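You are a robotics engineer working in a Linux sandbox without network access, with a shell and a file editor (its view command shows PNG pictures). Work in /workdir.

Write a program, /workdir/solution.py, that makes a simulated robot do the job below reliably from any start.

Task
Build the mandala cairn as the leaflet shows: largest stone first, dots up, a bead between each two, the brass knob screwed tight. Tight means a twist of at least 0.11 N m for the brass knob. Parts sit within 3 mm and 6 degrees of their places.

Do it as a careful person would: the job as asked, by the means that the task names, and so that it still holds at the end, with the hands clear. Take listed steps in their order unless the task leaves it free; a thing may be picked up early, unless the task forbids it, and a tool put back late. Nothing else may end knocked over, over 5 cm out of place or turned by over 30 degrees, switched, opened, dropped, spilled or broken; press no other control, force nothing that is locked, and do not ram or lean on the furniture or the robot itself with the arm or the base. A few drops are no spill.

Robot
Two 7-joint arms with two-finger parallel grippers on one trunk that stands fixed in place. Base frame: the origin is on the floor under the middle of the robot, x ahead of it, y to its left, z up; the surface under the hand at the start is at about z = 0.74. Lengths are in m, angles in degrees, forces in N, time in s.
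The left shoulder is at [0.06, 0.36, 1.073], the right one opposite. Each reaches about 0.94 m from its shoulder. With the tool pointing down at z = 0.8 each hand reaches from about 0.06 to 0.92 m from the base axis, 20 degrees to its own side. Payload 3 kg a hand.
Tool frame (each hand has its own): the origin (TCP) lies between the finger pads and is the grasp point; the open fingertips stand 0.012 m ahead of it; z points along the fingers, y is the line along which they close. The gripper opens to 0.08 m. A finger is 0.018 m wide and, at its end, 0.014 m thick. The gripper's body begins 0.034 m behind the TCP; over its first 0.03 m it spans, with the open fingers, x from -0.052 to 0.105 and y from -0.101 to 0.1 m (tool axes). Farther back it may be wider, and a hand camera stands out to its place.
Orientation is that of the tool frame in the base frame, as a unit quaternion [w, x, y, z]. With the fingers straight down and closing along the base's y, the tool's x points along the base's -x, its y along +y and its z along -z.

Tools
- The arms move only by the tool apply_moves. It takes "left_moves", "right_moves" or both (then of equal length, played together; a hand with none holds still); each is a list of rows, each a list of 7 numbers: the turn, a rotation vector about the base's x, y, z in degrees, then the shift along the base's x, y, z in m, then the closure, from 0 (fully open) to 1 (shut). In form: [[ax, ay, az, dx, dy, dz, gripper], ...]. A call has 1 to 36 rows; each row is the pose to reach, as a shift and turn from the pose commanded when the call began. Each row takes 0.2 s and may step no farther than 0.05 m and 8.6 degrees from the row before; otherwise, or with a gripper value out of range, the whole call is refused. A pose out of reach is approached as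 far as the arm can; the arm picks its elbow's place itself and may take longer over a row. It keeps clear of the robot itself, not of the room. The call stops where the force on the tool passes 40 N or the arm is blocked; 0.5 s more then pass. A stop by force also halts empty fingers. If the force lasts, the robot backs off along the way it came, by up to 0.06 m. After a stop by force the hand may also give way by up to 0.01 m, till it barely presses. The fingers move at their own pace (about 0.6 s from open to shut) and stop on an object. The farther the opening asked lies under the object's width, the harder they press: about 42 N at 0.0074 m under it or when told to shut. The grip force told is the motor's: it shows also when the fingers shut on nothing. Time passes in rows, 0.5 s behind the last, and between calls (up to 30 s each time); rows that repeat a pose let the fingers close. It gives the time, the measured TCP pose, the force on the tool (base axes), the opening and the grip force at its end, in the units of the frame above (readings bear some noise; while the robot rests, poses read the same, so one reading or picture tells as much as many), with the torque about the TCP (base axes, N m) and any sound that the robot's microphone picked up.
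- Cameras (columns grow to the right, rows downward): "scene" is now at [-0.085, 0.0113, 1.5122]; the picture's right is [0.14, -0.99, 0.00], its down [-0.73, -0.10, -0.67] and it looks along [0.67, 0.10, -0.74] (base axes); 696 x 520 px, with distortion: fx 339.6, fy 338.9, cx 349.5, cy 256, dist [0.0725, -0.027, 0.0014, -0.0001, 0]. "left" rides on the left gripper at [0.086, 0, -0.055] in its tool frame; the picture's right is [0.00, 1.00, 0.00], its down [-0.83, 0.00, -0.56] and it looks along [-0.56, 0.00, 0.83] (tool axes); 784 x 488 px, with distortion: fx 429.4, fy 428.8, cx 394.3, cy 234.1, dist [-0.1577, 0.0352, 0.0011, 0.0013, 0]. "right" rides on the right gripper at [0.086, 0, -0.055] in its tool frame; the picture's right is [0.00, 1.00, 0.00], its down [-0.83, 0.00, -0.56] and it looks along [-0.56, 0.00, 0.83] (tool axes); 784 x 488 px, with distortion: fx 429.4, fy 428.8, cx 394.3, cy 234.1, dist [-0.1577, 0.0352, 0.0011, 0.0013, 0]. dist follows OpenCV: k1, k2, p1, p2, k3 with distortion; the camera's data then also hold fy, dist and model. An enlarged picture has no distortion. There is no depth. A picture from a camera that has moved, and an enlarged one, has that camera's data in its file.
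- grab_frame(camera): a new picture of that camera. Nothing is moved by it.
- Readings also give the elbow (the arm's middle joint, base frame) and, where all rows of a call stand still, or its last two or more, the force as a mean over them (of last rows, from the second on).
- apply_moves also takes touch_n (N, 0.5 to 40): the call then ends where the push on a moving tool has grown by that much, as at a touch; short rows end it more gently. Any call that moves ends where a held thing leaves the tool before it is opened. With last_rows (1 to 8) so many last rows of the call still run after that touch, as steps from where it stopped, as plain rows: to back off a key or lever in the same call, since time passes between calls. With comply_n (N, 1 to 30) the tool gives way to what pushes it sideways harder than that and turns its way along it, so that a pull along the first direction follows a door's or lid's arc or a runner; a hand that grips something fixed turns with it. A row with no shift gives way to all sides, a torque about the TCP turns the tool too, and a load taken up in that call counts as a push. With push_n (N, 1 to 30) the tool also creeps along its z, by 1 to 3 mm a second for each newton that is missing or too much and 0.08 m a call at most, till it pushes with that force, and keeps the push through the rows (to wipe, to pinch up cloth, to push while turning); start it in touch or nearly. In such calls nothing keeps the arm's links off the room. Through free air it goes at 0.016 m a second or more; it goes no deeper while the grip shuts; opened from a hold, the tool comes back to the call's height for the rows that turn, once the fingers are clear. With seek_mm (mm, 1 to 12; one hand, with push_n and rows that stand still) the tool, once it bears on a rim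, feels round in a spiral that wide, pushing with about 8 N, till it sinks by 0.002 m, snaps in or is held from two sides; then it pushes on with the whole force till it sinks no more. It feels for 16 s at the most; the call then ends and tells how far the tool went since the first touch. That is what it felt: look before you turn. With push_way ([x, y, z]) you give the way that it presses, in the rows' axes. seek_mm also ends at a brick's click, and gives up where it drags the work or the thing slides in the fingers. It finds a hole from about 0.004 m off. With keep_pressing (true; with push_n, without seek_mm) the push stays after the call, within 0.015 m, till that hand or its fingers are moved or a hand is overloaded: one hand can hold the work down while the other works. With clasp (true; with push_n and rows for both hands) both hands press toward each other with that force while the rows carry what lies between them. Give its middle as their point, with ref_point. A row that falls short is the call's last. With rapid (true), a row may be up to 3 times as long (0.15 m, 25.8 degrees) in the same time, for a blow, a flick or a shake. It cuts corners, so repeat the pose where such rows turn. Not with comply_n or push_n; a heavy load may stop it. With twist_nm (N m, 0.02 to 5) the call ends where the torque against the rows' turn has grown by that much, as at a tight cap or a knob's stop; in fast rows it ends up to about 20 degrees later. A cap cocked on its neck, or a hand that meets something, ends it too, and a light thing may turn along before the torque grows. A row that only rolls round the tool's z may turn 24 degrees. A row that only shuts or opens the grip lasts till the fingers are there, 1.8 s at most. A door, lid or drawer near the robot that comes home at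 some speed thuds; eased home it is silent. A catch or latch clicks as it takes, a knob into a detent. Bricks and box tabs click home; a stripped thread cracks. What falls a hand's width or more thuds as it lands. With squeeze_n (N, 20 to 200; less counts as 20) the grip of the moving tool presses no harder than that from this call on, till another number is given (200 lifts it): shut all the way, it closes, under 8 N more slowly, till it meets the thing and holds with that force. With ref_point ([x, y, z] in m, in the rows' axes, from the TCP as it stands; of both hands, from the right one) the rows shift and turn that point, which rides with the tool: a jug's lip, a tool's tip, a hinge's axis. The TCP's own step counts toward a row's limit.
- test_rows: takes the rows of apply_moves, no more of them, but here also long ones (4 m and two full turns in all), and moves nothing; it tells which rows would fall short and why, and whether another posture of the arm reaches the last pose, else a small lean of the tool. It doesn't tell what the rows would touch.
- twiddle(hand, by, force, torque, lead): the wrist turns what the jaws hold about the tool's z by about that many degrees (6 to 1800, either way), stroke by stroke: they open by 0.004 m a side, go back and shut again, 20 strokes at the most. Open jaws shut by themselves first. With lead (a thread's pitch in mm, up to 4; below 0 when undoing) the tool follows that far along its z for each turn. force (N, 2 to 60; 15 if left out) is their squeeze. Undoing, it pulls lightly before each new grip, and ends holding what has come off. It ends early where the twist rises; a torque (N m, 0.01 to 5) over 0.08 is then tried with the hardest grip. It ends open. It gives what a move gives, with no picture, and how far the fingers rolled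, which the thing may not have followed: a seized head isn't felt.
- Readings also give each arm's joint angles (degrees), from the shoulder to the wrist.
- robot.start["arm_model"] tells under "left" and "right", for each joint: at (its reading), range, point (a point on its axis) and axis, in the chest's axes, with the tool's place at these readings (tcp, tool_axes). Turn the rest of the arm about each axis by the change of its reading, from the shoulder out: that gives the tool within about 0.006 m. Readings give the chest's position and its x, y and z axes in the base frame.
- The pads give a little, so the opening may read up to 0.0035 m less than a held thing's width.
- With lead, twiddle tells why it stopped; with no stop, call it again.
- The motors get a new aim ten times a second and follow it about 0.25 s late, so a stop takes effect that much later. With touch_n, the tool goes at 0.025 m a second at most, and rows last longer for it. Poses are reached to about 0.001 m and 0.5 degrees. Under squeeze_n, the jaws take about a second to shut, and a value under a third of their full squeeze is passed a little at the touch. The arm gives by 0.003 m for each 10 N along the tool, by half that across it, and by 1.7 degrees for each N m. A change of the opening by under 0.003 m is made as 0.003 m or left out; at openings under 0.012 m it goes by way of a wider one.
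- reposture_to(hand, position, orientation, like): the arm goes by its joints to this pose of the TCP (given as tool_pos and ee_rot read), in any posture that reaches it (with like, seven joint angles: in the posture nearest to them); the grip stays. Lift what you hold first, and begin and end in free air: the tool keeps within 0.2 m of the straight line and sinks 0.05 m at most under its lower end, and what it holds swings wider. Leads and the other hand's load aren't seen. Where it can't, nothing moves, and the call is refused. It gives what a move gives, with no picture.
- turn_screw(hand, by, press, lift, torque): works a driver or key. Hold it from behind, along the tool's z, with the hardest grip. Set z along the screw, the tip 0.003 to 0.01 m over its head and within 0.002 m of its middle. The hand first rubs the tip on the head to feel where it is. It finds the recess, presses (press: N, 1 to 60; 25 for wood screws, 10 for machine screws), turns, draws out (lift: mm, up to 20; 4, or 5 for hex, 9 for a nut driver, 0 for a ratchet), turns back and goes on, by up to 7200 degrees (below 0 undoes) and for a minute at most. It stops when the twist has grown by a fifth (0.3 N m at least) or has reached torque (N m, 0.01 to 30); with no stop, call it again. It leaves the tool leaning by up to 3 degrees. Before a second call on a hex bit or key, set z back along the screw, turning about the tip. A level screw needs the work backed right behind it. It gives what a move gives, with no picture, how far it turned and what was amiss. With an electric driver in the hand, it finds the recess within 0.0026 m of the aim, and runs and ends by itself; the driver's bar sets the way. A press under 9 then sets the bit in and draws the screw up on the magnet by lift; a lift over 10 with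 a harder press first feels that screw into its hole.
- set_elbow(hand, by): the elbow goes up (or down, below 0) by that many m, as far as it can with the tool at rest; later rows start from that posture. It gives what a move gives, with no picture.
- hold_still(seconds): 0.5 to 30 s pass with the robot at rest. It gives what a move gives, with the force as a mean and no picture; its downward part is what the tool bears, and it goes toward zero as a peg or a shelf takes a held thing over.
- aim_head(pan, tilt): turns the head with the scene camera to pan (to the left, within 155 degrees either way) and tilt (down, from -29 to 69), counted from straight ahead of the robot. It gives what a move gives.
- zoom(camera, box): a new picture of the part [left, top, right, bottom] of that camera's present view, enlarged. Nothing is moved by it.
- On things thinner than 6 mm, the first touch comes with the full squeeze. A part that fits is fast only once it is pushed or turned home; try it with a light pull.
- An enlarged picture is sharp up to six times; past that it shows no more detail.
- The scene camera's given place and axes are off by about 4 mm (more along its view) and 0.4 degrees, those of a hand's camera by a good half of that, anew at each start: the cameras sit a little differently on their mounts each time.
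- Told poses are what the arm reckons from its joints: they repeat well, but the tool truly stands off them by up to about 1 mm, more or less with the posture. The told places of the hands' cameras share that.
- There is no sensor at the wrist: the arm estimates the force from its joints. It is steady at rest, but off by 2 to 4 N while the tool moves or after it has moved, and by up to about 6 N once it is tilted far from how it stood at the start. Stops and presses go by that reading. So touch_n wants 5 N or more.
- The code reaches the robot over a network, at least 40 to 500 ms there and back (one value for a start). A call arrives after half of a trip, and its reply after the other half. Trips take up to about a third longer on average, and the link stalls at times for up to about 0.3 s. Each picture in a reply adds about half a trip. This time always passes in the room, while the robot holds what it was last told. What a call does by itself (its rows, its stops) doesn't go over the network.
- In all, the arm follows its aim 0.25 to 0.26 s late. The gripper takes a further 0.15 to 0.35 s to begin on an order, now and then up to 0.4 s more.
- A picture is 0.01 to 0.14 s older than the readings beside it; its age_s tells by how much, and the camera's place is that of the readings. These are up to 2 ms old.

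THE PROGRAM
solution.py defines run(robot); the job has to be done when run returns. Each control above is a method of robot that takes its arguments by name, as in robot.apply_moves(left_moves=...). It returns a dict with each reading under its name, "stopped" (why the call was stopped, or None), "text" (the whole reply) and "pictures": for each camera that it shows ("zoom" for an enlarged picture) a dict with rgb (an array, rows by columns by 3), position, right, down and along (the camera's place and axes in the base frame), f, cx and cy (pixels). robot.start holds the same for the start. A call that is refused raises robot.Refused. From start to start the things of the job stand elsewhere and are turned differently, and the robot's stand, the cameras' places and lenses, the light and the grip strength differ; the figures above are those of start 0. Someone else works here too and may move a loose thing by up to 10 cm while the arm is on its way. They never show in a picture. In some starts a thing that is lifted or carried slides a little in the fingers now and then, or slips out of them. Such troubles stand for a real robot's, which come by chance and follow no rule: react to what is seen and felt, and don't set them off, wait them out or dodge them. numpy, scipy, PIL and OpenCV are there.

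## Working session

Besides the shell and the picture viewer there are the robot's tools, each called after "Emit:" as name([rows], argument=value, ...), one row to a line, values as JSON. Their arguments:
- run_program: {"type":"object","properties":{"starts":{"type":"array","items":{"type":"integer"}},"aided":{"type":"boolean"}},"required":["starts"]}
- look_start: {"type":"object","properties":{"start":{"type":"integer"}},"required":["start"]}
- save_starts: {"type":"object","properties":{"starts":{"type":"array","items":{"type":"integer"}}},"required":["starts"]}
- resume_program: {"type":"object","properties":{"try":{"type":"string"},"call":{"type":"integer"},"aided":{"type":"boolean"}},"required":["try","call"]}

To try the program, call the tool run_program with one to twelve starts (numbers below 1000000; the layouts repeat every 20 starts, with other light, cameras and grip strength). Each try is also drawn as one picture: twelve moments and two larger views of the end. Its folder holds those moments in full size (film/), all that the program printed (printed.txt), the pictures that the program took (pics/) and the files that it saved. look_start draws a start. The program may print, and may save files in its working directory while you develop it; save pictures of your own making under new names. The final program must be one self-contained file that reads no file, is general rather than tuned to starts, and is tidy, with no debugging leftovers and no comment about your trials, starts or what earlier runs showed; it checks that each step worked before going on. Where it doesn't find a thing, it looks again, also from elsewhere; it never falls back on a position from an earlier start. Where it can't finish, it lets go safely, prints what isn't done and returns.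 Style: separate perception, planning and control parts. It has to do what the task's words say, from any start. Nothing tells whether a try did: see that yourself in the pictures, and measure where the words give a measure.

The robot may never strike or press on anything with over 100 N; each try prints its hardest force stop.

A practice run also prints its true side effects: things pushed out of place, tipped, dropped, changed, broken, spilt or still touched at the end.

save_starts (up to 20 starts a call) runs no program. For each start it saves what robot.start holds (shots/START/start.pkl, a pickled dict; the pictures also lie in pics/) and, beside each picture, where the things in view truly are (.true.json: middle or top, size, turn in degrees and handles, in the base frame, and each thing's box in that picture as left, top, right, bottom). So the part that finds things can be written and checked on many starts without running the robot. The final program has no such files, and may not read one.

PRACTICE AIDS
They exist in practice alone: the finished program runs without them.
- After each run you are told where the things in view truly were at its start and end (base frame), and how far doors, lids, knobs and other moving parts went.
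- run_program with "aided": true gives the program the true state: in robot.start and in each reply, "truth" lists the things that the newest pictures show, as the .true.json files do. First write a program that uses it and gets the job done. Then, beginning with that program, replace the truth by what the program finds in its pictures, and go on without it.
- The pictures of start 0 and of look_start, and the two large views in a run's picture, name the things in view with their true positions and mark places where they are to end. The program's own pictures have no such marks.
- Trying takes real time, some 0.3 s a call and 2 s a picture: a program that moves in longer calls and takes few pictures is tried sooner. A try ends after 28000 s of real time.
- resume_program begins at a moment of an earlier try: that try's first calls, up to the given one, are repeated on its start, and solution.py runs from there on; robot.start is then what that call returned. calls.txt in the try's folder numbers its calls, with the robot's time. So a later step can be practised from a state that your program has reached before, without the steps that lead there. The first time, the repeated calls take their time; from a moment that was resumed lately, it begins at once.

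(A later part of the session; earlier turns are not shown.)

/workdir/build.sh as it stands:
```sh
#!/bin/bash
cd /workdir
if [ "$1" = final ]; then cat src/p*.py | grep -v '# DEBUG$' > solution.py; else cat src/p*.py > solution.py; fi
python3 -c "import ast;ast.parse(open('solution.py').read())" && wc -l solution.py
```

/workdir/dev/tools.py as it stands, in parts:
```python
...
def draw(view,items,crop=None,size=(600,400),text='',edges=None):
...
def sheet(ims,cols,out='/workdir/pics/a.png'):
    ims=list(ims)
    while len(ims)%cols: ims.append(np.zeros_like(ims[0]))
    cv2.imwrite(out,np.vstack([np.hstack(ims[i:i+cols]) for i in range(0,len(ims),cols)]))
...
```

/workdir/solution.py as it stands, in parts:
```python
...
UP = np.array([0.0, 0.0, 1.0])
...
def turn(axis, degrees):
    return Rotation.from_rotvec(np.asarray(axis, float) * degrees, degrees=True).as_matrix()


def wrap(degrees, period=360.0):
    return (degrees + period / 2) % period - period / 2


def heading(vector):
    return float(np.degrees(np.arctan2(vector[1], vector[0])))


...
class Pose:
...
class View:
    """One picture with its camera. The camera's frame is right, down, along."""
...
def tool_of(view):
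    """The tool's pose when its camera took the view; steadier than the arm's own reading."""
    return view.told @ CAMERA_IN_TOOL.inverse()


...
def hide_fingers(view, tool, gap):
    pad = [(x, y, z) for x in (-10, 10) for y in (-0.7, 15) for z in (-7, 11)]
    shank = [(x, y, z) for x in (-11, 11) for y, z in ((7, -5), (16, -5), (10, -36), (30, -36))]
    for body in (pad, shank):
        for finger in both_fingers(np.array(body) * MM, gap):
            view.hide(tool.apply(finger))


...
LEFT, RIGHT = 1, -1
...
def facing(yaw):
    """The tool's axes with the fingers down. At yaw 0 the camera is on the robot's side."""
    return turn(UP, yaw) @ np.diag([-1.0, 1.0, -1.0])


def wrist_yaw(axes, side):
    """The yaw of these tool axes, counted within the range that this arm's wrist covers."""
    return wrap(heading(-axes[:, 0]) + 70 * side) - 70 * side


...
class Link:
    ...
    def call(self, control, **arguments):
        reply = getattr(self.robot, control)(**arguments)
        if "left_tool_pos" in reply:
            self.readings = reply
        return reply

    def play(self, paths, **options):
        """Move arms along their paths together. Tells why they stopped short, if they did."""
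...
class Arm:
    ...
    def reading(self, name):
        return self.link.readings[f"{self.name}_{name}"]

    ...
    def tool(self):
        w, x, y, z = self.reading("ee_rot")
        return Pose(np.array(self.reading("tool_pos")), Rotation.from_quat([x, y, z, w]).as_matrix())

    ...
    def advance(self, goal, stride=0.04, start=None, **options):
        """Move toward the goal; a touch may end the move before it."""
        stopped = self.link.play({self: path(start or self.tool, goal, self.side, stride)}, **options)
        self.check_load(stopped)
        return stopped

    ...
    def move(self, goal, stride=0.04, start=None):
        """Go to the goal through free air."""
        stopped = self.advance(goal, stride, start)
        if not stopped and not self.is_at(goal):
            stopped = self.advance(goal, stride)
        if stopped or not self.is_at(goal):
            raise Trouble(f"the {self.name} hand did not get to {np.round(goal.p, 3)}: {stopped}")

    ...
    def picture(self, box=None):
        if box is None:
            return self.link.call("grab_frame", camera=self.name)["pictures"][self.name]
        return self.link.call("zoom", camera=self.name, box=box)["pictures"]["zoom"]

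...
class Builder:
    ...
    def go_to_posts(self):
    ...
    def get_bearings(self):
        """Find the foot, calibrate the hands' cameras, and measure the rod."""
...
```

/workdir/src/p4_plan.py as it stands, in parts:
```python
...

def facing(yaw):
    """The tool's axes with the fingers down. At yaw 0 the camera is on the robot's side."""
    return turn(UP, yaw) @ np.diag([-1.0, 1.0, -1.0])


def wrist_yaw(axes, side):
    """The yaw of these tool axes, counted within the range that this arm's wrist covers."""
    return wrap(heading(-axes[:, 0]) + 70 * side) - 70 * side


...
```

Emit:
run_program(starts=[1,2,3,5,7,8,10,12], aided=true)

```text
start 1: the program ran to its end; ended at 165 s after 97 calls; force stops 0; side effects: cairn teal was dropped, not set down; cairn purple was dropped, not set down; cairn blue was dropped, not set down; cairn knob was dropped, not set down; picture: runs/015_start1/film.png
truly, at the start (base frame, m): drilled blue stone middle [0.553, 0.199, 0.759], turned -15.0 degrees; wooden bead middle [0.641, 0.184, 0.756], turned -80.0 degrees; drilled teal stone middle [0.643, -0.271, 0.758], turned 10.0 degrees; wooden bead middle [0.641, -0.166, 0.756], turned -141.0 degrees; drilled purple stone middle [0.627, 0.286, 0.758], turned 80.0 degrees; wooden bead middle [0.543, 0.289, 0.756], turned -90.0 degrees; drilled red stone middle [0.553, -0.181, 0.757], turned -10.0 degrees; brass knob middle [0.543, -0.271, 0.762], turned -90.0 degrees; cairn foot middle [0.613, 0.009, 0.827], turned -90.0 degrees; cairn work board middle [0.593, 0.009, 0.744], turned -90.0 degrees; cairn leaflet middle [0.874, -0.027, 0.873], turned -87.0 degrees
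truly, at the end (base frame, m): drilled blue stone middle [0.579, 0.143, 0.759], turned 90.0 degrees; wooden bead middle [0.951, 0.335, 0.751], turned 34.0 degrees; drilled teal stone middle [0.629, -0.119, 0.758], turned 54.0 degrees; wooden bead middle [0.682, -0.215, 0.756], turned -103.0 degrees; drilled purple stone middle [0.621, 0.065, 0.786], turned 96.0 degrees; wooden bead middle [0.606, 0.027, 0.784], turned -118.0 degrees; drilled red stone middle [0.553, -0.181, 0.757], turned -10.0 degrees; brass knob middle [0.585, -0.125, 0.762], turned -85.0 degrees; cairn foot middle [0.613, 0.009, 0.827], turned -90.0 degrees; cairn work board middle [0.593, 0.009, 0.744], turned -90.0 degrees
DROP bead 7 9 None ['heard: thud']
DROP bead 2 6 None ['heard: thud']
DROP bead 2 6 None ['heard: thud, thud']
DROP brass knob 3 9 None ['heard: thud']
VIEW 0 1 [('blueston', [0.553, 0.199, 0.759], -15.0, 0), ('woodbead', [0.951, 0.335, 0.751], 34.0, 90), ('tealston', [0.643, -0.271, 0.758], 10.0, 0), ('woodbead', [0.682, -0.215, 0.756], -103.0, 180), ('purpston', [0.627, 0.286, 0.758], 80.0, 0), ('woodbead', [0.608, 0.03, 0.784], -118.0, 0), ('redston', [0.553, -0.181, 0.757], -10.0, 0), ('brasknob', [0.579, -0.131, 0.762], -75.0, 0)]
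VIEW 1 -1 [('blueston', [0.553, 0.199, 0.759], -15.0, 0), ('woodbead', [0.951, 0.335, 0.751], 34.0, 90), ('tealston', [0.643, -0.271, 0.758], 10.0, 0), ('woodbead', [0.682, -0.215, 0.756], -103.0, 180), ('purpston', [0.627, 0.286, 0.758], 80.0, 0), ('woodbead', [0.608, 0.03, 0.784], -118.0, 0), ('redston', [0.553, -0.181, 0.757], -10.0, 0), ('brasknob', [0.579, -0.131, 0.762], -75.0, 0)]
DROP blue stone 7 10 None []
DROP purple stone 6 8 None ['heard: thud']
DROP teal stone 5 11 None ['heard: thud']
trouble the fingers met something over the red stone
VIEW 2 1 [('blueston', [0.579, 0.143, 0.759], 90.0, 180), ('woodbead', [0.951, 0.335, 0.751], 34.0, 90), ('tealston', [0.629, -0.119, 0.758], 54.0, 0), ('woodbead', [0.682, -0.215, 0.756], -103.0, 180), ('purpston', [0.621, 0.065, 0.786], 96.0, 0), ('woodbead', [0.606, 0.027, 0.784], -118.0, 0), ('redston', [0.553, -0.181, 0.757], -10.0, 0), ('brasknob', [0.585, -0.125, 0.762], -85.0, 0)]
VIEW 3 -1 [('blueston', [0.579, 0.143, 0.759], 90.0, 180), ('woodbead', [0.951, 0.335, 0.751], 34.0, 90), ('tealston', [0.629, -0.119, 0.758], 54.0, 0), ('woodbead', [0.682, -0.215, 0.756], -103.0, 180), ('purpston', [0.621, 0.065, 0.786], 96.0, 0), ('woodbead', [0.606, 0.027, 0.784], -118.0, 0), ('redston', [0.553, -0.181, 0.757], -10.0, 0), ('brasknob', [0.585, -0.125, 0.762], -85.0, 0)]

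start 2: the program ran to its end; ended at 162 s after 95 calls; force stops 0; side effects: none; picture: runs/015_start2/film.png
truly, at the start (base frame, m): drilled blue stone middle [0.503, 0.199, 0.759], turned -15.0 degrees; wooden bead middle [0.622, 0.185, 0.756], turned 180.0 degrees; drilled teal stone middle [0.593, -0.271, 0.758], turned 10.0 degrees; wooden bead middle [0.603, -0.181, 0.756], turned -90.0 degrees; drilled purple stone middle [0.593, 0.289, 0.758], turned 5.0 degrees; wooden bead middle [0.493, 0.289, 0.756], turned -90.0 degrees; drilled red stone middle [0.516, -0.162, 0.757], turned -63.0 degrees; brass knob middle [0.493, -0.271, 0.762], turned -90.0 degrees; cairn foot middle [0.563, 0.009, 0.827], turned -90.0 degrees; cairn work board middle [0.543, 0.009, 0.744], turned -90.0 degrees
truly, at the end (base frame, m): drilled blue stone middle [0.489, 0.249, 0.759], turned -16.0 degrees; wooden bead middle [0.598, 0.118, 0.756], turned 168.0 degrees; drilled teal stone middle [0.586, -0.213, 0.758], turned 27.0 degrees; wooden bead middle [0.564, 0.009, 0.784], turned -76.0 degrees; drilled purple stone middle [0.584, 0.193, 0.758], turned -28.0 degrees; wooden bead middle [0.525, 0.155, 0.756], turned -105.0 degrees; drilled red stone middle [0.557, -0.024, 0.81], turned -84.0 degrees; brass knob middle [0.558, -0.026, 0.79], turned -63.0 degrees; cairn foot middle [0.563, 0.009, 0.827], turned -90.0 degrees; cairn work board middle [0.543, 0.009, 0.744], turned -90.0 degrees
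DROP bead 3 9 None ['heard: thud']
DROP bead 0 6 None ['heard: thud']
DROP bead 5 6 None ['heard: thud']
DROP brass knob 7 9 None ['heard: thud']
VIEW 0 1 [('blueston', [0.503, 0.199, 0.759], -15.0, 0), ('woodbead', [0.598, 0.118, 0.756], 168.0, 0), ('tealston', [0.593, -0.271, 0.758], 10.0, 0), ('woodbead', [0.564, 0.009, 0.784], -76.0, 0), ('purpston', [0.593, 0.289, 0.758], 5.0, 0), ('woodbead', [0.525, 0.155, 0.756], -105.0, 0), ('redston', [0.516, -0.162, 0.757], -63.0, 0), ('brasknob', [0.558, -0.026, 0.79], -63.0, 0)]
VIEW 1 -1 [('blueston', [0.503, 0.199, 0.759], -15.0, 0), ('woodbead', [0.598, 0.118, 0.756], 168.0, 0), ('tealston', [0.593, -0.271, 0.758], 10.0, 0), ('woodbead', [0.564, 0.009, 0.784], -76.0, 0), ('purpston', [0.593, 0.289, 0.758], 5.0, 0), ('woodbead', [0.525, 0.155, 0.756], -105.0, 0), ('redston', [0.516, -0.162, 0.757], -63.0, 0), ('brasknob', [0.558, -0.026, 0.79], -63.0, 0)]
trouble the blue stone is no longer where it lay
DROP purple stone 4 13 None ['heard: thud']
DROP teal stone 0 11 None ['heard: thud']
DROP red stone 4 6 None []
VIEW 2 1 [('blueston', [0.489, 0.249, 0.759], -16.0, 0), ('woodbead', [0.598, 0.118, 0.756], 168.0, 0), ('tealston', [0.586, -0.213, 0.758], 27.0, 0), ('woodbead', [0.564, 0.009, 0.784], -76.0, 0), ('purpston', [0.584, 0.193, 0.758], -28.0, 0), ('woodbead', [0.525, 0.155, 0.756], -105.0, 0), ('redston', [0.557, -0.024, 0.81], -84.0, 2), ('brasknob', [0.558, -0.026, 0.79], -63.0, 0)]
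VIEW 3 -1 [('blueston', [0.489, 0.249, 0.759], -16.0, 0), ('woodbead', [0.598, 0.118, 0.756], 168.0, 0), ('tealston', [0.586, -0.213, 0.758], 27.0, 0), ('woodbead', [0.564, 0.009, 0.784], -76.0, 0), ('purpston', [0.584, 0.193, 0.758], -28.0, 0), ('woodbead', [0.525, 0.155, 0.756], -105.0, 0), ('redston', [0.557, -0.024, 0.81], -84.0, 2), ('brasknob', [0.558, -0.026, 0.79], -63.0, 0)]

start 3: the program ran to its end; ended at 164 s after 95 calls; force stops 0; side effects: cairn knob was dropped, not set down; cairn purple was dropped, not set down; cairn teal was dropped, not set down; cairn blue was dropped, not set down; picture: runs/015_start3/film.png
truly, at the start (base frame, m): drilled blue stone middle [0.553, 0.249, 0.759], turned -15.0 degrees; wooden bead middle [0.64, 0.231, 0.756], turned -137.0 degrees; drilled teal stone middle [0.643, -0.221, 0.758], turned 10.0 degrees; wooden bead middle [0.653, -0.131, 0.756], turned -90.0 degrees; drilled purple stone middle [0.643, 0.339, 0.758], turned 5.0 degrees; wooden bead middle [0.528, 0.324, 0.756], turned -109.0 degrees; drilled red stone middle [0.553, -0.131, 0.757], turned -10.0 degrees; brass knob middle [0.535, -0.234, 0.762], turned -32.0 degrees; cairn foot middle [0.613, 0.059, 0.827], turned -90.0 degrees; cairn work board middle [0.593, 0.059, 0.744], turned -90.0 degrees
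truly, at the end (base frame, m): drilled blue stone middle [0.593, 0.116, 0.787], turned -65.0 degrees; wooden bead middle [0.672, 0.248, 0.756], turned 20.0 degrees; drilled teal stone middle [0.63, -0.099, 0.758], turned 45.0 degrees; wooden bead middle [0.762, -0.065, 0.747], turned -2.0 degrees; drilled purple stone middle [0.774, 0.315, 0.749], turned -153.0 degrees; wooden bead middle [0.568, 0.195, 0.756], turned -124.0 degrees; drilled red stone middle [0.6, 0.024, 0.785], turned -152.0 degrees; brass knob middle [0.585, -0.05, 0.762], turned -12.0 degrees; cairn foot middle [0.613, 0.059, 0.827], turned -90.0 degrees; cairn work board middle [0.593, 0.059, 0.744], turned -90.0 degrees
DROP bead 3 8 None ['heard: thud']
trouble the bead is no longer where it lay
DROP bead 5 6 None ['heard: thud']
DROP brass knob 4 9 None ['heard: thud']
VIEW 0 1 [('blueston', [0.553, 0.249, 0.759], -15.0, 0), ('woodbead', [0.696, 0.22, 0.756], -136.0, 0), ('tealston', [0.643, -0.221, 0.758], 10.0, 0), ('woodbead', [0.621, 0.023, 0.784], 93.0, 180), ('purpston', [0.643, 0.339, 0.758], 5.0, 0), ('woodbead', [0.568, 0.195, 0.756], -124.0, 0), ('redston', [0.553, -0.131, 0.757], -10.0, 0), ('brasknob', [0.585, -0.05, 0.762], -12.0, 0)]
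VIEW 1 -1 [('blueston', [0.553, 0.249, 0.759], -15.0, 0), ('woodbead', [0.696, 0.22, 0.756], -136.0, 0), ('tealston', [0.643, -0.221, 0.758], 10.0, 0), ('woodbead', [0.621, 0.023, 0.784], 93.0, 180), ('purpston', [0.643, 0.339, 0.758], 5.0, 0), ('woodbead', [0.568, 0.195, 0.756], -124.0, 0), ('redston', [0.553, -0.131, 0.757], -10.0, 0), ('brasknob', [0.585, -0.05, 0.762], -12.0, 0)]
DROP blue stone 6 10 None ['heard: thud']
DROP purple stone 7 13 None []
DROP teal stone 4 11 None ['heard: thud']
DROP red stone 13 14 None []
VIEW 2 1 [('blueston', [0.593, 0.116, 0.787], -65.0, 0), ('woodbead', [0.672, 0.248, 0.756], 20.0, 0), ('tealston', [0.63, -0.099, 0.758], 45.0, 0), ('woodbead', [0.762, -0.065, 0.747], -2.0, 0), ('purpston', [0.774, 0.315, 0.749], -153.0, 0), ('woodbead', [0.568, 0.195, 0.756], -124.0, 0), ('redston', [0.6, 0.024, 0.785], -152.0, 180), ('brasknob', [0.585, -0.05, 0.762], -12.0, 0)]
VIEW 3 -1 [('blueston', [0.593, 0.116, 0.787], -65.0, 0), ('woodbead', [0.672, 0.248, 0.756], 20.0, 0), ('tealston', [0.63, -0.099, 0.758], 45.0, 0), ('woodbead', [0.762, -0.065, 0.747], -2.0, 0), ('purpston', [0.774, 0.315, 0.749], -153.0, 0), ('woodbead', [0.568, 0.195, 0.756], -124.0, 0), ('redston', [0.6, 0.024, 0.785], -152.0, 180), ('brasknob', [0.585, -0.05, 0.762], -12.0, 0)]

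start 5: the program ran to its end; ended at 163 s after 95 calls; force stops 0; side effects: cairn blue was dropped, not set down; cairn knob was dropped, not set down; cairn purple was dropped, not set down; cairn teal was dropped, not set down; picture: runs/015_start5/film.png
truly, at the start (base frame, m): drilled blue stone middle [0.553, 0.149, 0.759], turned -15.0 degrees; wooden bead middle [0.653, 0.149, 0.756], turned -90.0 degrees; drilled teal stone middle [0.643, -0.321, 0.758], turned 10.0 degrees; wooden bead middle [0.66, -0.248, 0.756], turned 141.0 degrees; drilled purple stone middle [0.643, 0.239, 0.758], turned 5.0 degrees; wooden bead middle [0.543, 0.239, 0.756], turned -90.0 degrees; drilled red stone middle [0.562, -0.231, 0.757], turned -14.0 degrees; brass knob middle [0.543, -0.321, 0.762], turned -90.0 degrees; cairn foot middle [0.613, -0.041, 0.827], turned -90.0 degrees; cairn work board middle [0.593, -0.041, 0.744], turned -90.0 degrees
truly, at the end (base frame, m): drilled blue stone middle [0.57, 0.093, 0.759], turned -24.0 degrees; wooden bead middle [0.638, 0.074, 0.756], turned -101.0 degrees; drilled teal stone middle [0.629, -0.19, 0.758], turned 48.0 degrees; wooden bead middle [0.712, -0.301, 0.756], turned 134.0 degrees; drilled purple stone middle [0.628, 0.114, 0.758], turned -35.0 degrees; wooden bead middle [0.607, 0.054, 0.756], turned -105.0 degrees; drilled red stone middle [0.583, -0.158, 0.757], turned -4.0 degrees; brass knob middle [0.605, -0.132, 0.762], turned -29.0 degrees; cairn foot middle [0.613, -0.041, 0.827], turned -90.0 degrees; cairn work board middle [0.593, -0.041, 0.744], turned -90.0 degrees
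DROP bead 4 9 None ['heard: thud']
DROP bead 0 6 None ['heard: thud']
trouble the bead is no longer where it lay
DROP brass knob 5 9 None ['heard: thud']
VIEW 0 1 [('blueston', [0.553, 0.149, 0.759], -15.0, 0), ('woodbead', [0.638, 0.074, 0.756], -101.0, 0), ('tealston', [0.643, -0.321, 0.758], 10.0, 0), ('woodbead', [0.712, -0.301, 0.756], 134.0, 0), ('purpston', [0.643, 0.239, 0.758], 5.0, 0), ('woodbead', [0.585, 0.076, 0.756], -107.0, 0), ('redston', [0.562, -0.231, 0.757], -14.0, 0), ('brasknob', [0.602, -0.136, 0.762], -27.0, 0)]
VIEW 1 -1 [('blueston', [0.553, 0.149, 0.759], -15.0, 0), ('woodbead', [0.638, 0.074, 0.756], -101.0, 0), ('tealston', [0.643, -0.321, 0.758], 10.0, 0), ('woodbead', [0.712, -0.301, 0.756], 134.0, 0), ('purpston', [0.643, 0.239, 0.758], 5.0, 0), ('woodbead', [0.585, 0.076, 0.756], -107.0, 0), ('redston', [0.562, -0.231, 0.757], -14.0, 0), ('brasknob', [0.602, -0.136, 0.762], -27.0, 0)]
DROP blue stone 2 10 None []
DROP purple stone 5 13 None ['heard: thud']
DROP teal stone 4 11 None ['heard: thud']
DROP red stone 3 14 None ['heard: thud']
VIEW 2 1 [('blueston', [0.57, 0.093, 0.759], -24.0, 0), ('woodbead', [0.638, 0.074, 0.756], -101.0, 0), ('tealston', [0.629, -0.19, 0.758], 48.0, 0), ('woodbead', [0.712, -0.301, 0.756], 134.0, 0), ('purpston', [0.628, 0.114, 0.758], -35.0, 0), ('woodbead', [0.607, 0.054, 0.756], -105.0, 0), ('redston', [0.583, -0.158, 0.757], -4.0, 0), ('brasknob', [0.605, -0.132, 0.762], -29.0, 0)]
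VIEW 3 -1 [('blueston', [0.57, 0.093, 0.759], -24.0, 0), ('woodbead', [0.638, 0.074, 0.756], -101.0, 0), ('tealston', [0.629, -0.19, 0.758], 48.0, 0), ('woodbead', [0.712, -0.301, 0.756], 134.0, 0), ('purpston', [0.628, 0.114, 0.758], -35.0, 0), ('woodbead', [0.607, 0.054, 0.756], -105.0, 0), ('redston', [0.583, -0.158, 0.757], -4.0, 0), ('brasknob', [0.605, -0.132, 0.762], -29.0, 0)]

start 7: the program ran to its end; ended at 173 s after 100 calls; force stops 0; side effects: cairn knob was dropped, not set down; cairn teal was dropped, not set down; cairn purple was dropped, not set down; cairn blue was dropped, not set down; picture: runs/015_start7/film.png
truly, at the start (base frame, m): drilled blue stone middle [0.588, 0.213, 0.759], turned -97.0 degrees; wooden bead middle [0.684, 0.2, 0.756], turned -55.0 degrees; drilled teal stone middle [0.682, -0.256, 0.758], turned -69.0 degrees; wooden bead middle [0.703, -0.181, 0.756], turned -90.0 degrees; drilled purple stone middle [0.693, 0.289, 0.758], turned 5.0 degrees; wooden bead middle [0.593, 0.289, 0.756], turned -90.0 degrees; drilled red stone middle [0.603, -0.181, 0.757], turned -10.0 degrees; brass knob middle [0.593, -0.271, 0.762], turned -90.0 degrees; cairn foot middle [0.663, 0.009, 0.827], turned -90.0 degrees; cairn work board middle [0.643, 0.009, 0.744], turned -90.0 degrees
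truly, at the end (base frame, m): drilled blue stone middle [0.627, 0.118, 0.759], turned -111.0 degrees; wooden bead middle [0.666, 0.035, 0.784], turned -81.0 degrees; drilled teal stone middle [0.677, -0.112, 0.758], turned -64.0 degrees; wooden bead middle [0.8, -0.413, 0.751], turned 90.0 degrees; drilled purple stone middle [0.679, 0.162, 0.758], turned -36.0 degrees; wooden bead middle [0.452, 0.046, 0.747], turned -96.0 degrees; drilled red stone middle [0.575, -0.171, 0.757], turned -100.0 degrees; brass knob middle [0.577, -0.266, 0.762], turned -28.0 degrees; cairn foot middle [0.663, 0.009, 0.827], turned -90.0 degrees; cairn work board middle [0.643, 0.009, 0.744], turned -90.0 degrees
DROP bead 6 9 None ['heard: thud']
DROP bead 4 6 None ['heard: thud']
DROP bead 2 6 None ['heard: thud']
DROP brass knob 6 9 None ['heard: thud']
VIEW 0 1 [('blueston', [0.588, 0.213, 0.759], -97.0, 0), ('woodbead', [0.665, 0.035, 0.784], -81.0, 0), ('tealston', [0.682, -0.256, 0.758], -69.0, 0), ('woodbead', [0.683, -0.095, 0.756], -76.0, 0), ('purpston', [0.693, 0.289, 0.758], 5.0, 0), ('woodbead', [0.452, 0.046, 0.747], -96.0, 0), ('redston', [0.603, -0.181, 0.757], -10.0, 0), ('brasknob', [0.577, -0.266, 0.762], -28.0, 90)]
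VIEW 1 -1 [('blueston', [0.588, 0.213, 0.759], -97.0, 0), ('woodbead', [0.665, 0.035, 0.784], -81.0, 0), ('tealston', [0.682, -0.256, 0.758], -69.0, 0), ('woodbead', [0.683, -0.095, 0.756], -76.0, 0), ('purpston', [0.693, 0.289, 0.758], 5.0, 0), ('woodbead', [0.452, 0.046, 0.747], -96.0, 0), ('redston', [0.603, -0.181, 0.757], -10.0, 0), ('brasknob', [0.577, -0.266, 0.762], -28.0, 90)]
DROP blue stone 3 7 None []
DROP purple stone 4 12 None ['heard: thud']
DROP teal stone 3 8 None []
DROP red stone 8 14 None ['heard: thud']
VIEW 2 1 [('blueston', [0.627, 0.118, 0.759], -111.0, 0), ('woodbead', [0.666, 0.035, 0.784], -81.0, 0), ('tealston', [0.677, -0.112, 0.758], -64.0, 0), ('woodbead', [0.8, -0.413, 0.751], 90.0, 90), ('purpston', [0.679, 0.162, 0.758], -36.0, 0), ('woodbead', [0.452, 0.046, 0.747], -96.0, 0), ('redston', [0.575, -0.171, 0.757], -100.0, 180), ('brasknob', [0.577, -0.266, 0.762], -28.0, 90)]
VIEW 3 -1 [('blueston', [0.627, 0.118, 0.759], -111.0, 0), ('woodbead', [0.666, 0.035, 0.784], -81.0, 0), ('tealston', [0.677, -0.112, 0.758], -64.0, 0), ('woodbead', [0.8, -0.413, 0.751], 90.0, 90), ('purpston', [0.679, 0.162, 0.758], -36.0, 0), ('woodbead', [0.452, 0.046, 0.747], -96.0, 0), ('redston', [0.575, -0.171, 0.757], -100.0, 180), ('brasknob', [0.577, -0.266, 0.762], -28.0, 90)]

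start 8: the program ran to its end; ended at 165 s after 95 calls; force stops 0; side effects: cairn red on the floor; cairn knob was dropped, not set down; cairn blue was dropped, not set down; cairn purple was dropped, not set down; picture: runs/015_start8/film.png
truly, at the start (base frame, m): drilled blue stone middle [0.553, 0.099, 0.759], turned -15.0 degrees; wooden bead middle [0.653, 0.099, 0.756], turned -90.0 degrees; drilled teal stone middle [0.625, -0.367, 0.758], turned 89.0 degrees; wooden bead middle [0.653, -0.281, 0.756], turned -90.0 degrees; drilled purple stone middle [0.643, 0.189, 0.758], turned 5.0 degrees; wooden bead middle [0.536, 0.183, 0.756], turned -2.0 degrees; drilled red stone middle [0.553, -0.281, 0.757], turned -10.0 degrees; brass knob middle [0.543, -0.371, 0.762], turned -90.0 degrees; cairn foot middle [0.613, -0.091, 0.827], turned -90.0 degrees; cairn work board middle [0.593, -0.091, 0.744], turned -90.0 degrees; cairn leaflet middle [0.881, -0.038, 0.873], turned -95.0 degrees
truly, at the end (base frame, m): drilled blue stone middle [0.568, 0.059, 0.759], turned -28.0 degrees; wooden bead middle [0.678, 0.025, 0.756], turned -89.0 degrees; drilled teal stone middle [0.613, -0.091, 0.786], turned 93.0 degrees; wooden bead middle [0.702, -0.278, 0.756], turned 166.0 degrees; drilled purple stone middle [0.632, 0.085, 0.758], turned -30.0 degrees; wooden bead middle [0.587, 0.001, 0.756], turned -13.0 degrees; brass knob middle [0.666, -0.236, 0.762], turned -78.0 degrees; cairn foot middle [0.613, -0.091, 0.827], turned -90.0 degrees; cairn work board middle [0.593, -0.091, 0.744], turned -90.0 degrees
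DROP bead 5 9 None ['heard: thud']
trouble the bead is no longer where it lay
DROP bead 2 6 None ['heard: thud']
DROP brass knob 2 9 None ['heard: thud']
VIEW 0 1 [('blueston', [0.553, 0.099, 0.759], -15.0, 0), ('woodbead', [0.678, 0.025, 0.756], -89.0, 0), ('tealston', [0.625, -0.367, 0.758], 89.0, 0), ('woodbead', [0.702, -0.278, 0.756], 166.0, 180), ('purpston', [0.643, 0.189, 0.758], 5.0, 0), ('woodbead', [0.587, 0.001, 0.756], -13.0, 0), ('redston', [0.553, -0.281, 0.757], -10.0, 0), ('brasknob', [0.666, -0.236, 0.762], -78.0, 0)]
VIEW 1 -1 [('blueston', [0.553, 0.099, 0.759], -15.0, 0), ('woodbead', [0.678, 0.025, 0.756], -89.0, 0), ('tealston', [0.625, -0.367, 0.758], 89.0, 0), ('woodbead', [0.702, -0.278, 0.756], 166.0, 180), ('purpston', [0.643, 0.189, 0.758], 5.0, 0), ('woodbead', [0.587, 0.001, 0.756], -13.0, 0), ('redston', [0.553, -0.281, 0.757], -10.0, 0), ('brasknob', [0.666, -0.236, 0.762], -78.0, 0)]
DROP blue stone 1 10 None ['heard: thud']
DROP purple stone 4 12 None ['heard: thud']
DROP teal stone 7 8 None []
DROP red stone 11 14 None ['heard: thud, thud']
VIEW 2 1 [('blueston', [0.568, 0.059, 0.759], -28.0, 0), ('woodbead', [0.678, 0.025, 0.756], -89.0, 0), ('tealston', [0.613, -0.091, 0.786], 93.0, 0), ('woodbead', [0.702, -0.278, 0.756], 166.0, 180), ('purpston', [0.632, 0.085, 0.758], -30.0, 0), ('woodbead', [0.587, 0.001, 0.756], -13.0, 0), ('redston', [-0.058, -0.324, 0.009], 3.0, 180), ('brasknob', [0.666, -0.236, 0.762], -78.0, 0)]
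VIEW 3 -1 [('blueston', [0.568, 0.059, 0.759], -28.0, 0), ('woodbead', [0.678, 0.025, 0.756], -89.0, 0), ('tealston', [0.613, -0.091, 0.786], 93.0, 0), ('woodbead', [0.702, -0.278, 0.756], 166.0, 180), ('purpston', [0.632, 0.085, 0.758], -30.0, 0), ('woodbead', [0.587, 0.001, 0.756], -13.0, 0), ('redston', [-0.058, -0.324, 0.009], 3.0, 180), ('brasknob', [0.666, -0.236, 0.762], -78.0, 0)]

start 10: the program ran to its end; ended at 195 s after 100 calls; force stops 0; side effects: cairn blue was dropped, not set down; cairn knob was dropped, not set down; cairn purple was dropped, not set down; picture: runs/015_start10/film.png
truly, at the start (base frame, m): drilled blue stone middle [0.589, 0.14, 0.759], turned -80.0 degrees; wooden bead middle [0.703, 0.149, 0.756], turned -90.0 degrees; drilled teal stone middle [0.693, -0.321, 0.758], turned 10.0 degrees; wooden bead middle [0.703, -0.231, 0.756], turned -90.0 degrees; drilled purple stone middle [0.693, 0.239, 0.758], turned 5.0 degrees; wooden bead middle [0.593, 0.239, 0.756], turned -90.0 degrees; drilled red stone middle [0.589, -0.247, 0.757], turned 98.0 degrees; brass knob middle [0.593, -0.321, 0.762], turned -90.0 degrees; cairn foot middle [0.663, -0.041, 0.827], turned -90.0 degrees; cairn work board middle [0.643, -0.041, 0.744], turned -90.0 degrees
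truly, at the end (base frame, m): drilled blue stone middle [0.727, -0.116, 0.759], turned 70.0 degrees; wooden bead middle [0.687, 0.064, 0.756], turned -102.0 degrees; drilled teal stone middle [0.672, -0.133, 0.775], turned 60.0 degrees; wooden bead middle [0.638, -0.068, 0.784], turned -83.0 degrees; drilled purple stone middle [0.681, 0.151, 0.758], turned -23.0 degrees; wooden bead middle [0.601, 0.209, 0.756], turned -94.0 degrees; drilled red stone middle [0.605, -0.195, 0.757], turned 98.0 degrees; brass knob middle [0.626, -0.143, 0.762], turned 2.0 degrees; cairn foot middle [0.663, -0.041, 0.827], turned -90.0 degrees; cairn work board middle [0.643, -0.041, 0.744], turned -90.0 degrees
DROP bead 1 9 None ['heard: thud']
DROP bead 2 6 None ['heard: thud']
DROP bead 3 6 None ['heard: thud']
DROP brass knob 5 9 None ['heard: thud']
VIEW 0 1 [('blueston', [0.589, 0.14, 0.759], -80.0, 0), ('woodbead', [0.687, 0.064, 0.756], -102.0, 0), ('tealston', [0.693, -0.321, 0.758], 10.0, 0), ('woodbead', [0.671, -0.082, 0.784], -65.0, 0), ('purpston', [0.693, 0.239, 0.758], 5.0, 0), ('woodbead', [0.601, 0.209, 0.756], -94.0, 0), ('redston', [0.589, -0.247, 0.757], 98.0, 0), ('brasknob', [0.626, -0.143, 0.762], 2.0, 163)]
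VIEW 1 -1 [('blueston', [0.589, 0.14, 0.759], -80.0, 0), ('woodbead', [0.687, 0.064, 0.756], -102.0, 0), ('tealston', [0.693, -0.321, 0.758], 10.0, 0), ('woodbead', [0.671, -0.082, 0.784], -65.0, 0), ('purpston', [0.693, 0.239, 0.758], 5.0, 0), ('woodbead', [0.601, 0.209, 0.756], -94.0, 0), ('redston', [0.589, -0.247, 0.757], 98.0, 0), ('brasknob', [0.626, -0.143, 0.762], 2.0, 163)]
DROP blue stone 5 6 None ['heard: thud']
DROP purple stone 3 12 None ['heard: thud']
DROP teal stone 7 11 None ['heard: thud']
DROP red stone 1 7 None ['heard: thud']
VIEW 2 1 [('blueston', [0.727, -0.116, 0.759], 70.0, 0), ('woodbead', [0.687, 0.064, 0.756], -102.0, 0), ('tealston', [0.672, -0.133, 0.775], 60.0, 35), ('woodbead', [0.638, -0.068, 0.784], -83.0, 0), ('purpston', [0.681, 0.151, 0.758], -23.0, 0), ('woodbead', [0.601, 0.209, 0.756], -94.0, 0), ('redston', [0.605, -0.195, 0.757], 98.0, 0), ('brasknob', [0.626, -0.143, 0.762], 2.0, 163)]
VIEW 3 -1 [('blueston', [0.727, -0.116, 0.759], 70.0, 0), ('woodbead', [0.687, 0.064, 0.756], -102.0, 0), ('tealston', [0.672, -0.133, 0.775], 60.0, 35), ('woodbead', [0.638, -0.068, 0.784], -83.0, 0), ('purpston', [0.681, 0.151, 0.758], -23.0, 0), ('woodbead', [0.601, 0.209, 0.756], -94.0, 0), ('redston', [0.605, -0.195, 0.757], 98.0, 0), ('brasknob', [0.626, -0.143, 0.762], 2.0, 163)]

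start 12: the program ran to its end; ended at 178 s after 100 calls; force stops 0; side effects: cairn teal was dropped, not set down; cairn purple was dropped, not set down; cairn knob was dropped, not set down; cairn blue was dropped, not set down; picture: runs/015_start12/film.png
truly, at the start (base frame, m): drilled blue stone middle [0.553, 0.149, 0.759], turned -15.0 degrees; wooden bead middle [0.653, 0.149, 0.756], turned -90.0 degrees; drilled teal stone middle [0.643, -0.321, 0.758], turned 10.0 degrees; wooden bead middle [0.653, -0.231, 0.756], turned -90.0 degrees; drilled purple stone middle [0.643, 0.239, 0.758], turned 5.0 degrees; wooden bead middle [0.543, 0.239, 0.756], turned -90.0 degrees; drilled red stone middle [0.553, -0.231, 0.757], turned -10.0 degrees; brass knob middle [0.533, -0.325, 0.762], turned 85.0 degrees; cairn foot middle [0.613, -0.041, 0.827], turned -90.0 degrees; cairn work board middle [0.593, -0.041, 0.744], turned -90.0 degrees
truly, at the end (base frame, m): drilled blue stone middle [0.577, 0.083, 0.759], turned -40.0 degrees; wooden bead middle [0.7, -0.082, 0.756], turned -136.0 degrees; drilled teal stone middle [0.636, -0.247, 0.758], turned 31.0 degrees; wooden bead middle [0.827, -0.024, 0.752], turned -117.0 degrees; drilled purple stone middle [0.683, 0.04, 0.758], turned -92.0 degrees; wooden bead middle [0.607, -0.011, 0.784], turned -117.0 degrees; drilled red stone middle [0.552, -0.138, 0.757], turned -168.0 degrees; brass knob middle [0.78, -0.198, 0.753], turned -129.0 degrees; cairn foot middle [0.613, -0.041, 0.827], turned -90.0 degrees; cairn work board middle [0.593, -0.041, 0.744], turned -90.0 degrees
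DROP bead 7 9 None ['heard: thud']
DROP bead 4 6 None ['heard: thud']
DROP bead 4 6 None ['heard: thud']
DROP brass knob 4 9 None ['heard: thud']
VIEW 0 1 [('blueston', [0.553, 0.149, 0.759], -15.0, 0), ('woodbead', [0.7, -0.082, 0.756], -136.0, 180), ('tealston', [0.643, -0.321, 0.758], 10.0, 0), ('woodbead', [0.621, -0.079, 0.784], -66.0, 0), ('purpston', [0.643, 0.239, 0.758], 5.0, 0), ('woodbead', [0.607, -0.011, 0.784], -117.0, 0), ('redston', [0.553, -0.231, 0.757], -10.0, 0), ('brasknob', [0.78, -0.198, 0.753], -129.0, 90)]
VIEW 1 -1 [('blueston', [0.553, 0.149, 0.759], -15.0, 0), ('woodbead', [0.7, -0.082, 0.756], -136.0, 180), ('tealston', [0.643, -0.321, 0.758], 10.0, 0), ('woodbead', [0.621, -0.079, 0.784], -66.0, 0), ('purpston', [0.643, 0.239, 0.758], 5.0, 0), ('woodbead', [0.607, -0.011, 0.784], -117.0, 0), ('redston', [0.553, -0.231, 0.757], -10.0, 0), ('brasknob', [0.78, -0.198, 0.753], -129.0, 90)]
DROP blue stone 4 10 None ['heard: thud']
DROP purple stone 9 13 None ['heard: thud']
DROP teal stone 2 11 None ['heard: thud']
DROP red stone 7 14 None ['heard: thud']
VIEW 2 1 [('blueston', [0.577, 0.083, 0.759], -40.0, 0), ('woodbead', [0.7, -0.082, 0.756], -136.0, 180), ('tealston', [0.636, -0.247, 0.758], 31.0, 0), ('woodbead', [0.827, -0.024, 0.752], -117.0, 52), ('purpston', [0.683, 0.04, 0.758], -92.0, 180), ('woodbead', [0.607, -0.011, 0.784], -117.0, 0), ('redston', [0.552, -0.138, 0.757], -168.0, 180), ('brasknob', [0.78, -0.198, 0.753], -129.0, 90)]
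VIEW 3 -1 [('blueston', [0.577, 0.083, 0.759], -40.0, 0), ('woodbead', [0.7, -0.082, 0.756], -136.0, 180), ('tealston', [0.636, -0.247, 0.758], 31.0, 0), ('woodbead', [0.827, -0.024, 0.752], -117.0, 52), ('purpston', [0.683, 0.04, 0.758], -92.0, 180), ('woodbead', [0.607, -0.011, 0.784], -117.0, 0), ('redston', [0.552, -0.138, 0.757], -168.0, 180), ('brasknob', [0.78, -0.198, 0.753], -129.0, 90)]
```

```bash
cd /workdir; cat > dev/t18.py <<'E'
exec(open('/workdir/dev/tools.py').read())
def loadv(s,n):
    d=pickle.load(open(f'/workdir/runs/015_start{s}/v{n}.pkl','rb'))
    v=View(d['p'],Pose(d['corr'])); hide_fingers(v,tool_of(v),0.08); return v,d
if __name__=='__main__':
    sheet([draw(loadv(s,n)[0],[],None,(784,488),f'{s} {n}') for s,n in((7,3),(10,3),(12,3),(3,2))],2)
E
python3 dev/t18.py
cat > dev/prof.py <<'E'


def run(robot):
    import pickle
    b = Builder(robot)
    b.get_bearings()
    b.go_to_posts()
    L, R = b.arms[LEFT], b.arms[RIGHT]
    L.move(Pose(np.array([0.5, 0.2, 1.0]), facing(0)))
    R.move(Pose(np.array([0.5, -0.15, 1.0]), facing(90)))
    R.move(Pose(R.tool.p, turn([1, 0, 0], 56) @ facing(90)))
    pickle.dump((R.picture(), L.tool.p, L.tool.R, R.correction.p), open("prof.pkl", "wb"))
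    b.go_to_posts()
    for arm in (L, R):
        s = arm.side
        spot = b.site.base + [-0.12, 0.3 * s, 0]
        arm.move(Pose(spot + UP * 0.15, facing(90 * s)))
        print(arm.name, "yaw", wrist_yaw(arm.tool.R, s), arm.reading("joint angles"))
        for lean in (30, 45, 60, 75, 85, 95):
            goal = Pose(spot + UP * 0.15, facing(90 * s) @ turn([0, 1, 0], lean))
            poses = [Pose(goal.p, facing(90 * s) @ turn([0, 1, 0], t)) for t in np.linspace(arm.tool.R[2, 0] and np.degrees(np.arcsin(arm.tool.R[2, 0])), lean, 6)]
            print(lean, b.link.play({arm: poses}), np.round(arm.tool.p - goal.p, 3), np.round(arm.tool.R[:, 2], 2), arm.reading("joint angles"), arm.reading("elbow"))
            if lean == 85:
                b.link.call("aim_head", pan=35 * s, tilt=50)
                b.link.call("grab_frame", camera="scene")
        break
E
cat keep/v2.py dev/prof.py | grep -v '# DEBUG$' > solution.py; python3 - <<'E'
exec(open('/workdir/dev/tools.py').read())
print(facing(90)@turn([0,1,0],45)); print(turn([1,0,0],56)@facing(90))
E
```

```text
[[-0.     -1.     -0.    ]
 [-0.7071  0.     -0.7071]
 [ 0.7071  0.     -0.7071]]
[[-0.     -1.      0.    ]
 [-0.5592  0.      0.829 ]
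 [-0.829   0.     -0.5592]]
```

View /workdir/pics/a.png

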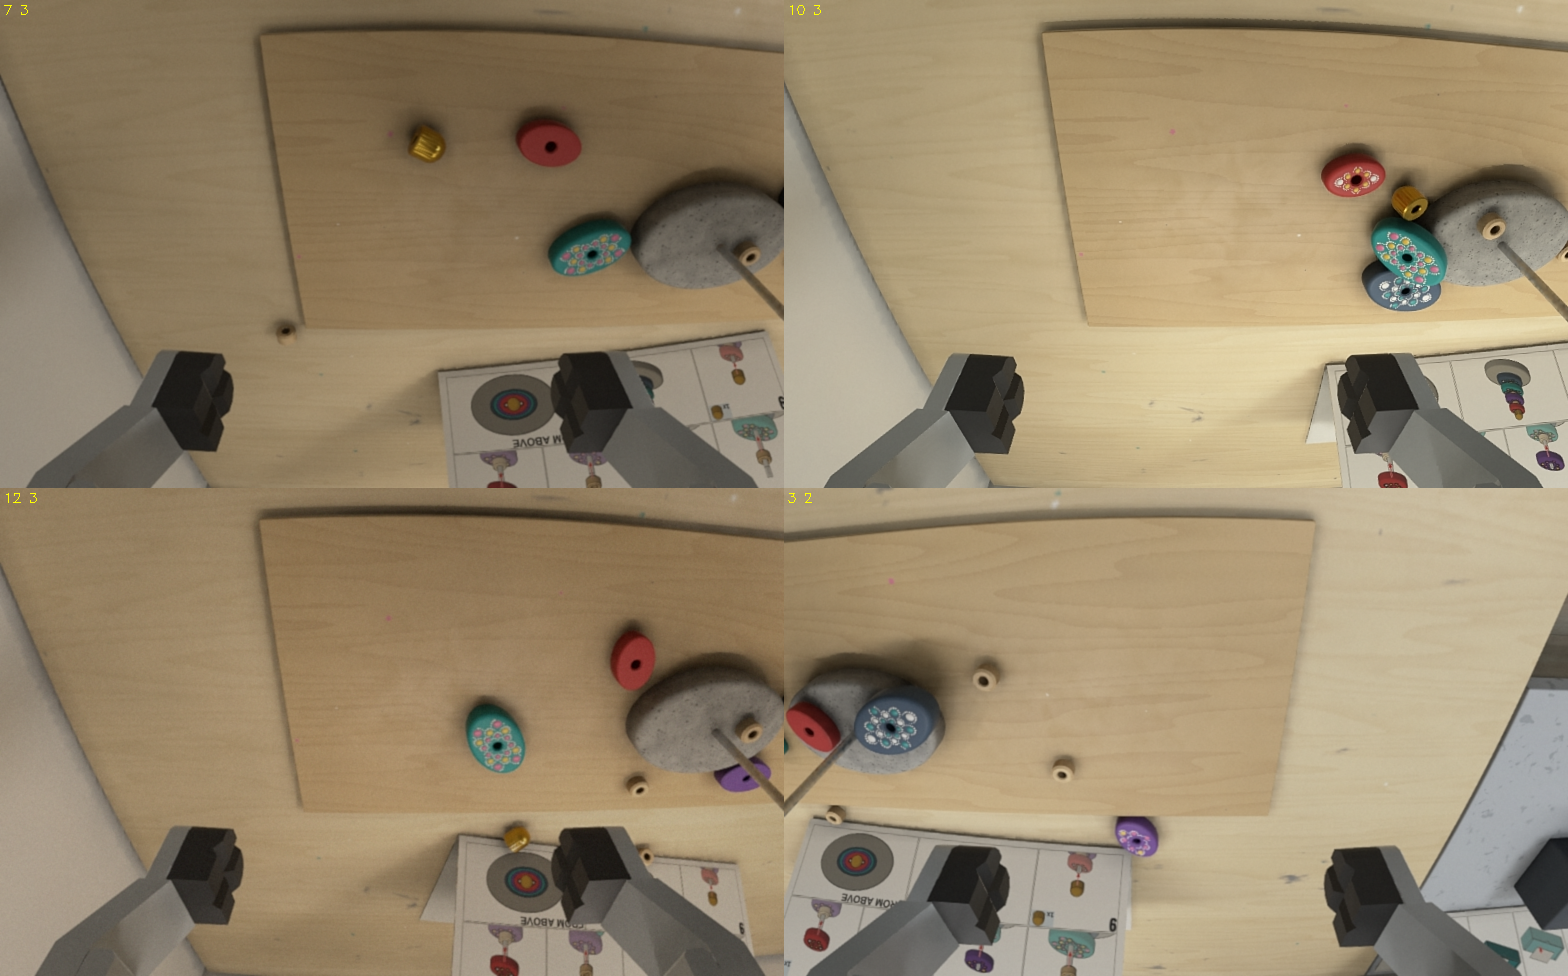

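```bash
cd /workdir; python3 - <<'E'
f='src/p4_plan.py'; s=open(f).read()
s=s.replace('''def facing(yaw):
    """The tool's axes with the fingers down. At yaw 0 the camera is on the robot's side."""
    return turn(UP, yaw) @ np.diag([-1.0, 1.0, -1.0])
''','''def facing(yaw, lean=0.0):
    """The tool's axes with the fingers down. At yaw 0 the camera is on the robot's side.

    A lean turns the hand about the line along which the fingers close, and raises the camera.
    """
    return turn(UP, yaw) @ np.diag([-1.0, 1.0, -1.0]) @ turn((0, 1, 0), lean)
''')
s=s.replace("wrap(heading(-axes[:, 0]) + 70 * side) - 70 * side","wrap(heading(axes[:, 1]) - 90 + 70 * side) - 70 * side")
open(f,'w').write(s)
E
./build.sh final; cp solution.py keep/v2.py
cat > dev/prof.py <<'E'


def run(robot):
    import pickle
    b = Builder(robot)
    b.get_bearings()
    b.go_to_posts()
    L, R = b.arms[LEFT], b.arms[RIGHT]
    L.move(Pose(np.array([0.5, 0.2, 1.0]), facing(0)))
    R.move(Pose(np.array([0.5, -0.17, 1.0]), facing(90)))
    R.move(Pose(R.tool.p, facing(90, -56)))
    L.move(Pose(np.array([0.5, 0.2, 0.95]), facing(0)))
    R.move(Pose(R.tool.p, facing(90)))
    R.move(Pose(np.array([0.5, -0.1, 1.0]), facing(-60)))
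    R.move(Pose(np.array([0.5, -0.1, 1.0]), facing(-60, 40)))
    pickle.dump((R.picture(), L.tool.p, L.tool.R, R.correction.p), open("prof.pkl", "wb"))
    b.go_to_posts()
    arm = L
    s = arm.side
    spot = b.site.base + [-0.125, 0.25 * s, 0]
    b.link.call("aim_head", pan=35 * s, tilt=50)
    for yaw in (80, 45, 135 - 360):
        try:
            arm.move(Pose(spot + UP * 0.15, facing(yaw * s)))
            for lean in (45, 85):
                arm.move(Pose(spot + UP * 0.15, facing(yaw * s, lean)))
                print(yaw, lean, arm.reading("joint angles"), arm.reading("elbow"))
            b.link.call("grab_frame", camera="scene")
        except Trouble as t:
            print(yaw, t, arm.tool.p, arm.tool.R[:, 2], arm.reading("joint angles"))
        arm.advance(Pose(spot + UP * 0.15, facing(yaw * s)))
        print("back", arm.reading("joint angles"))
E
cat keep/v2.py dev/prof.py > solution.py
```

```text
1206 solution.py
```

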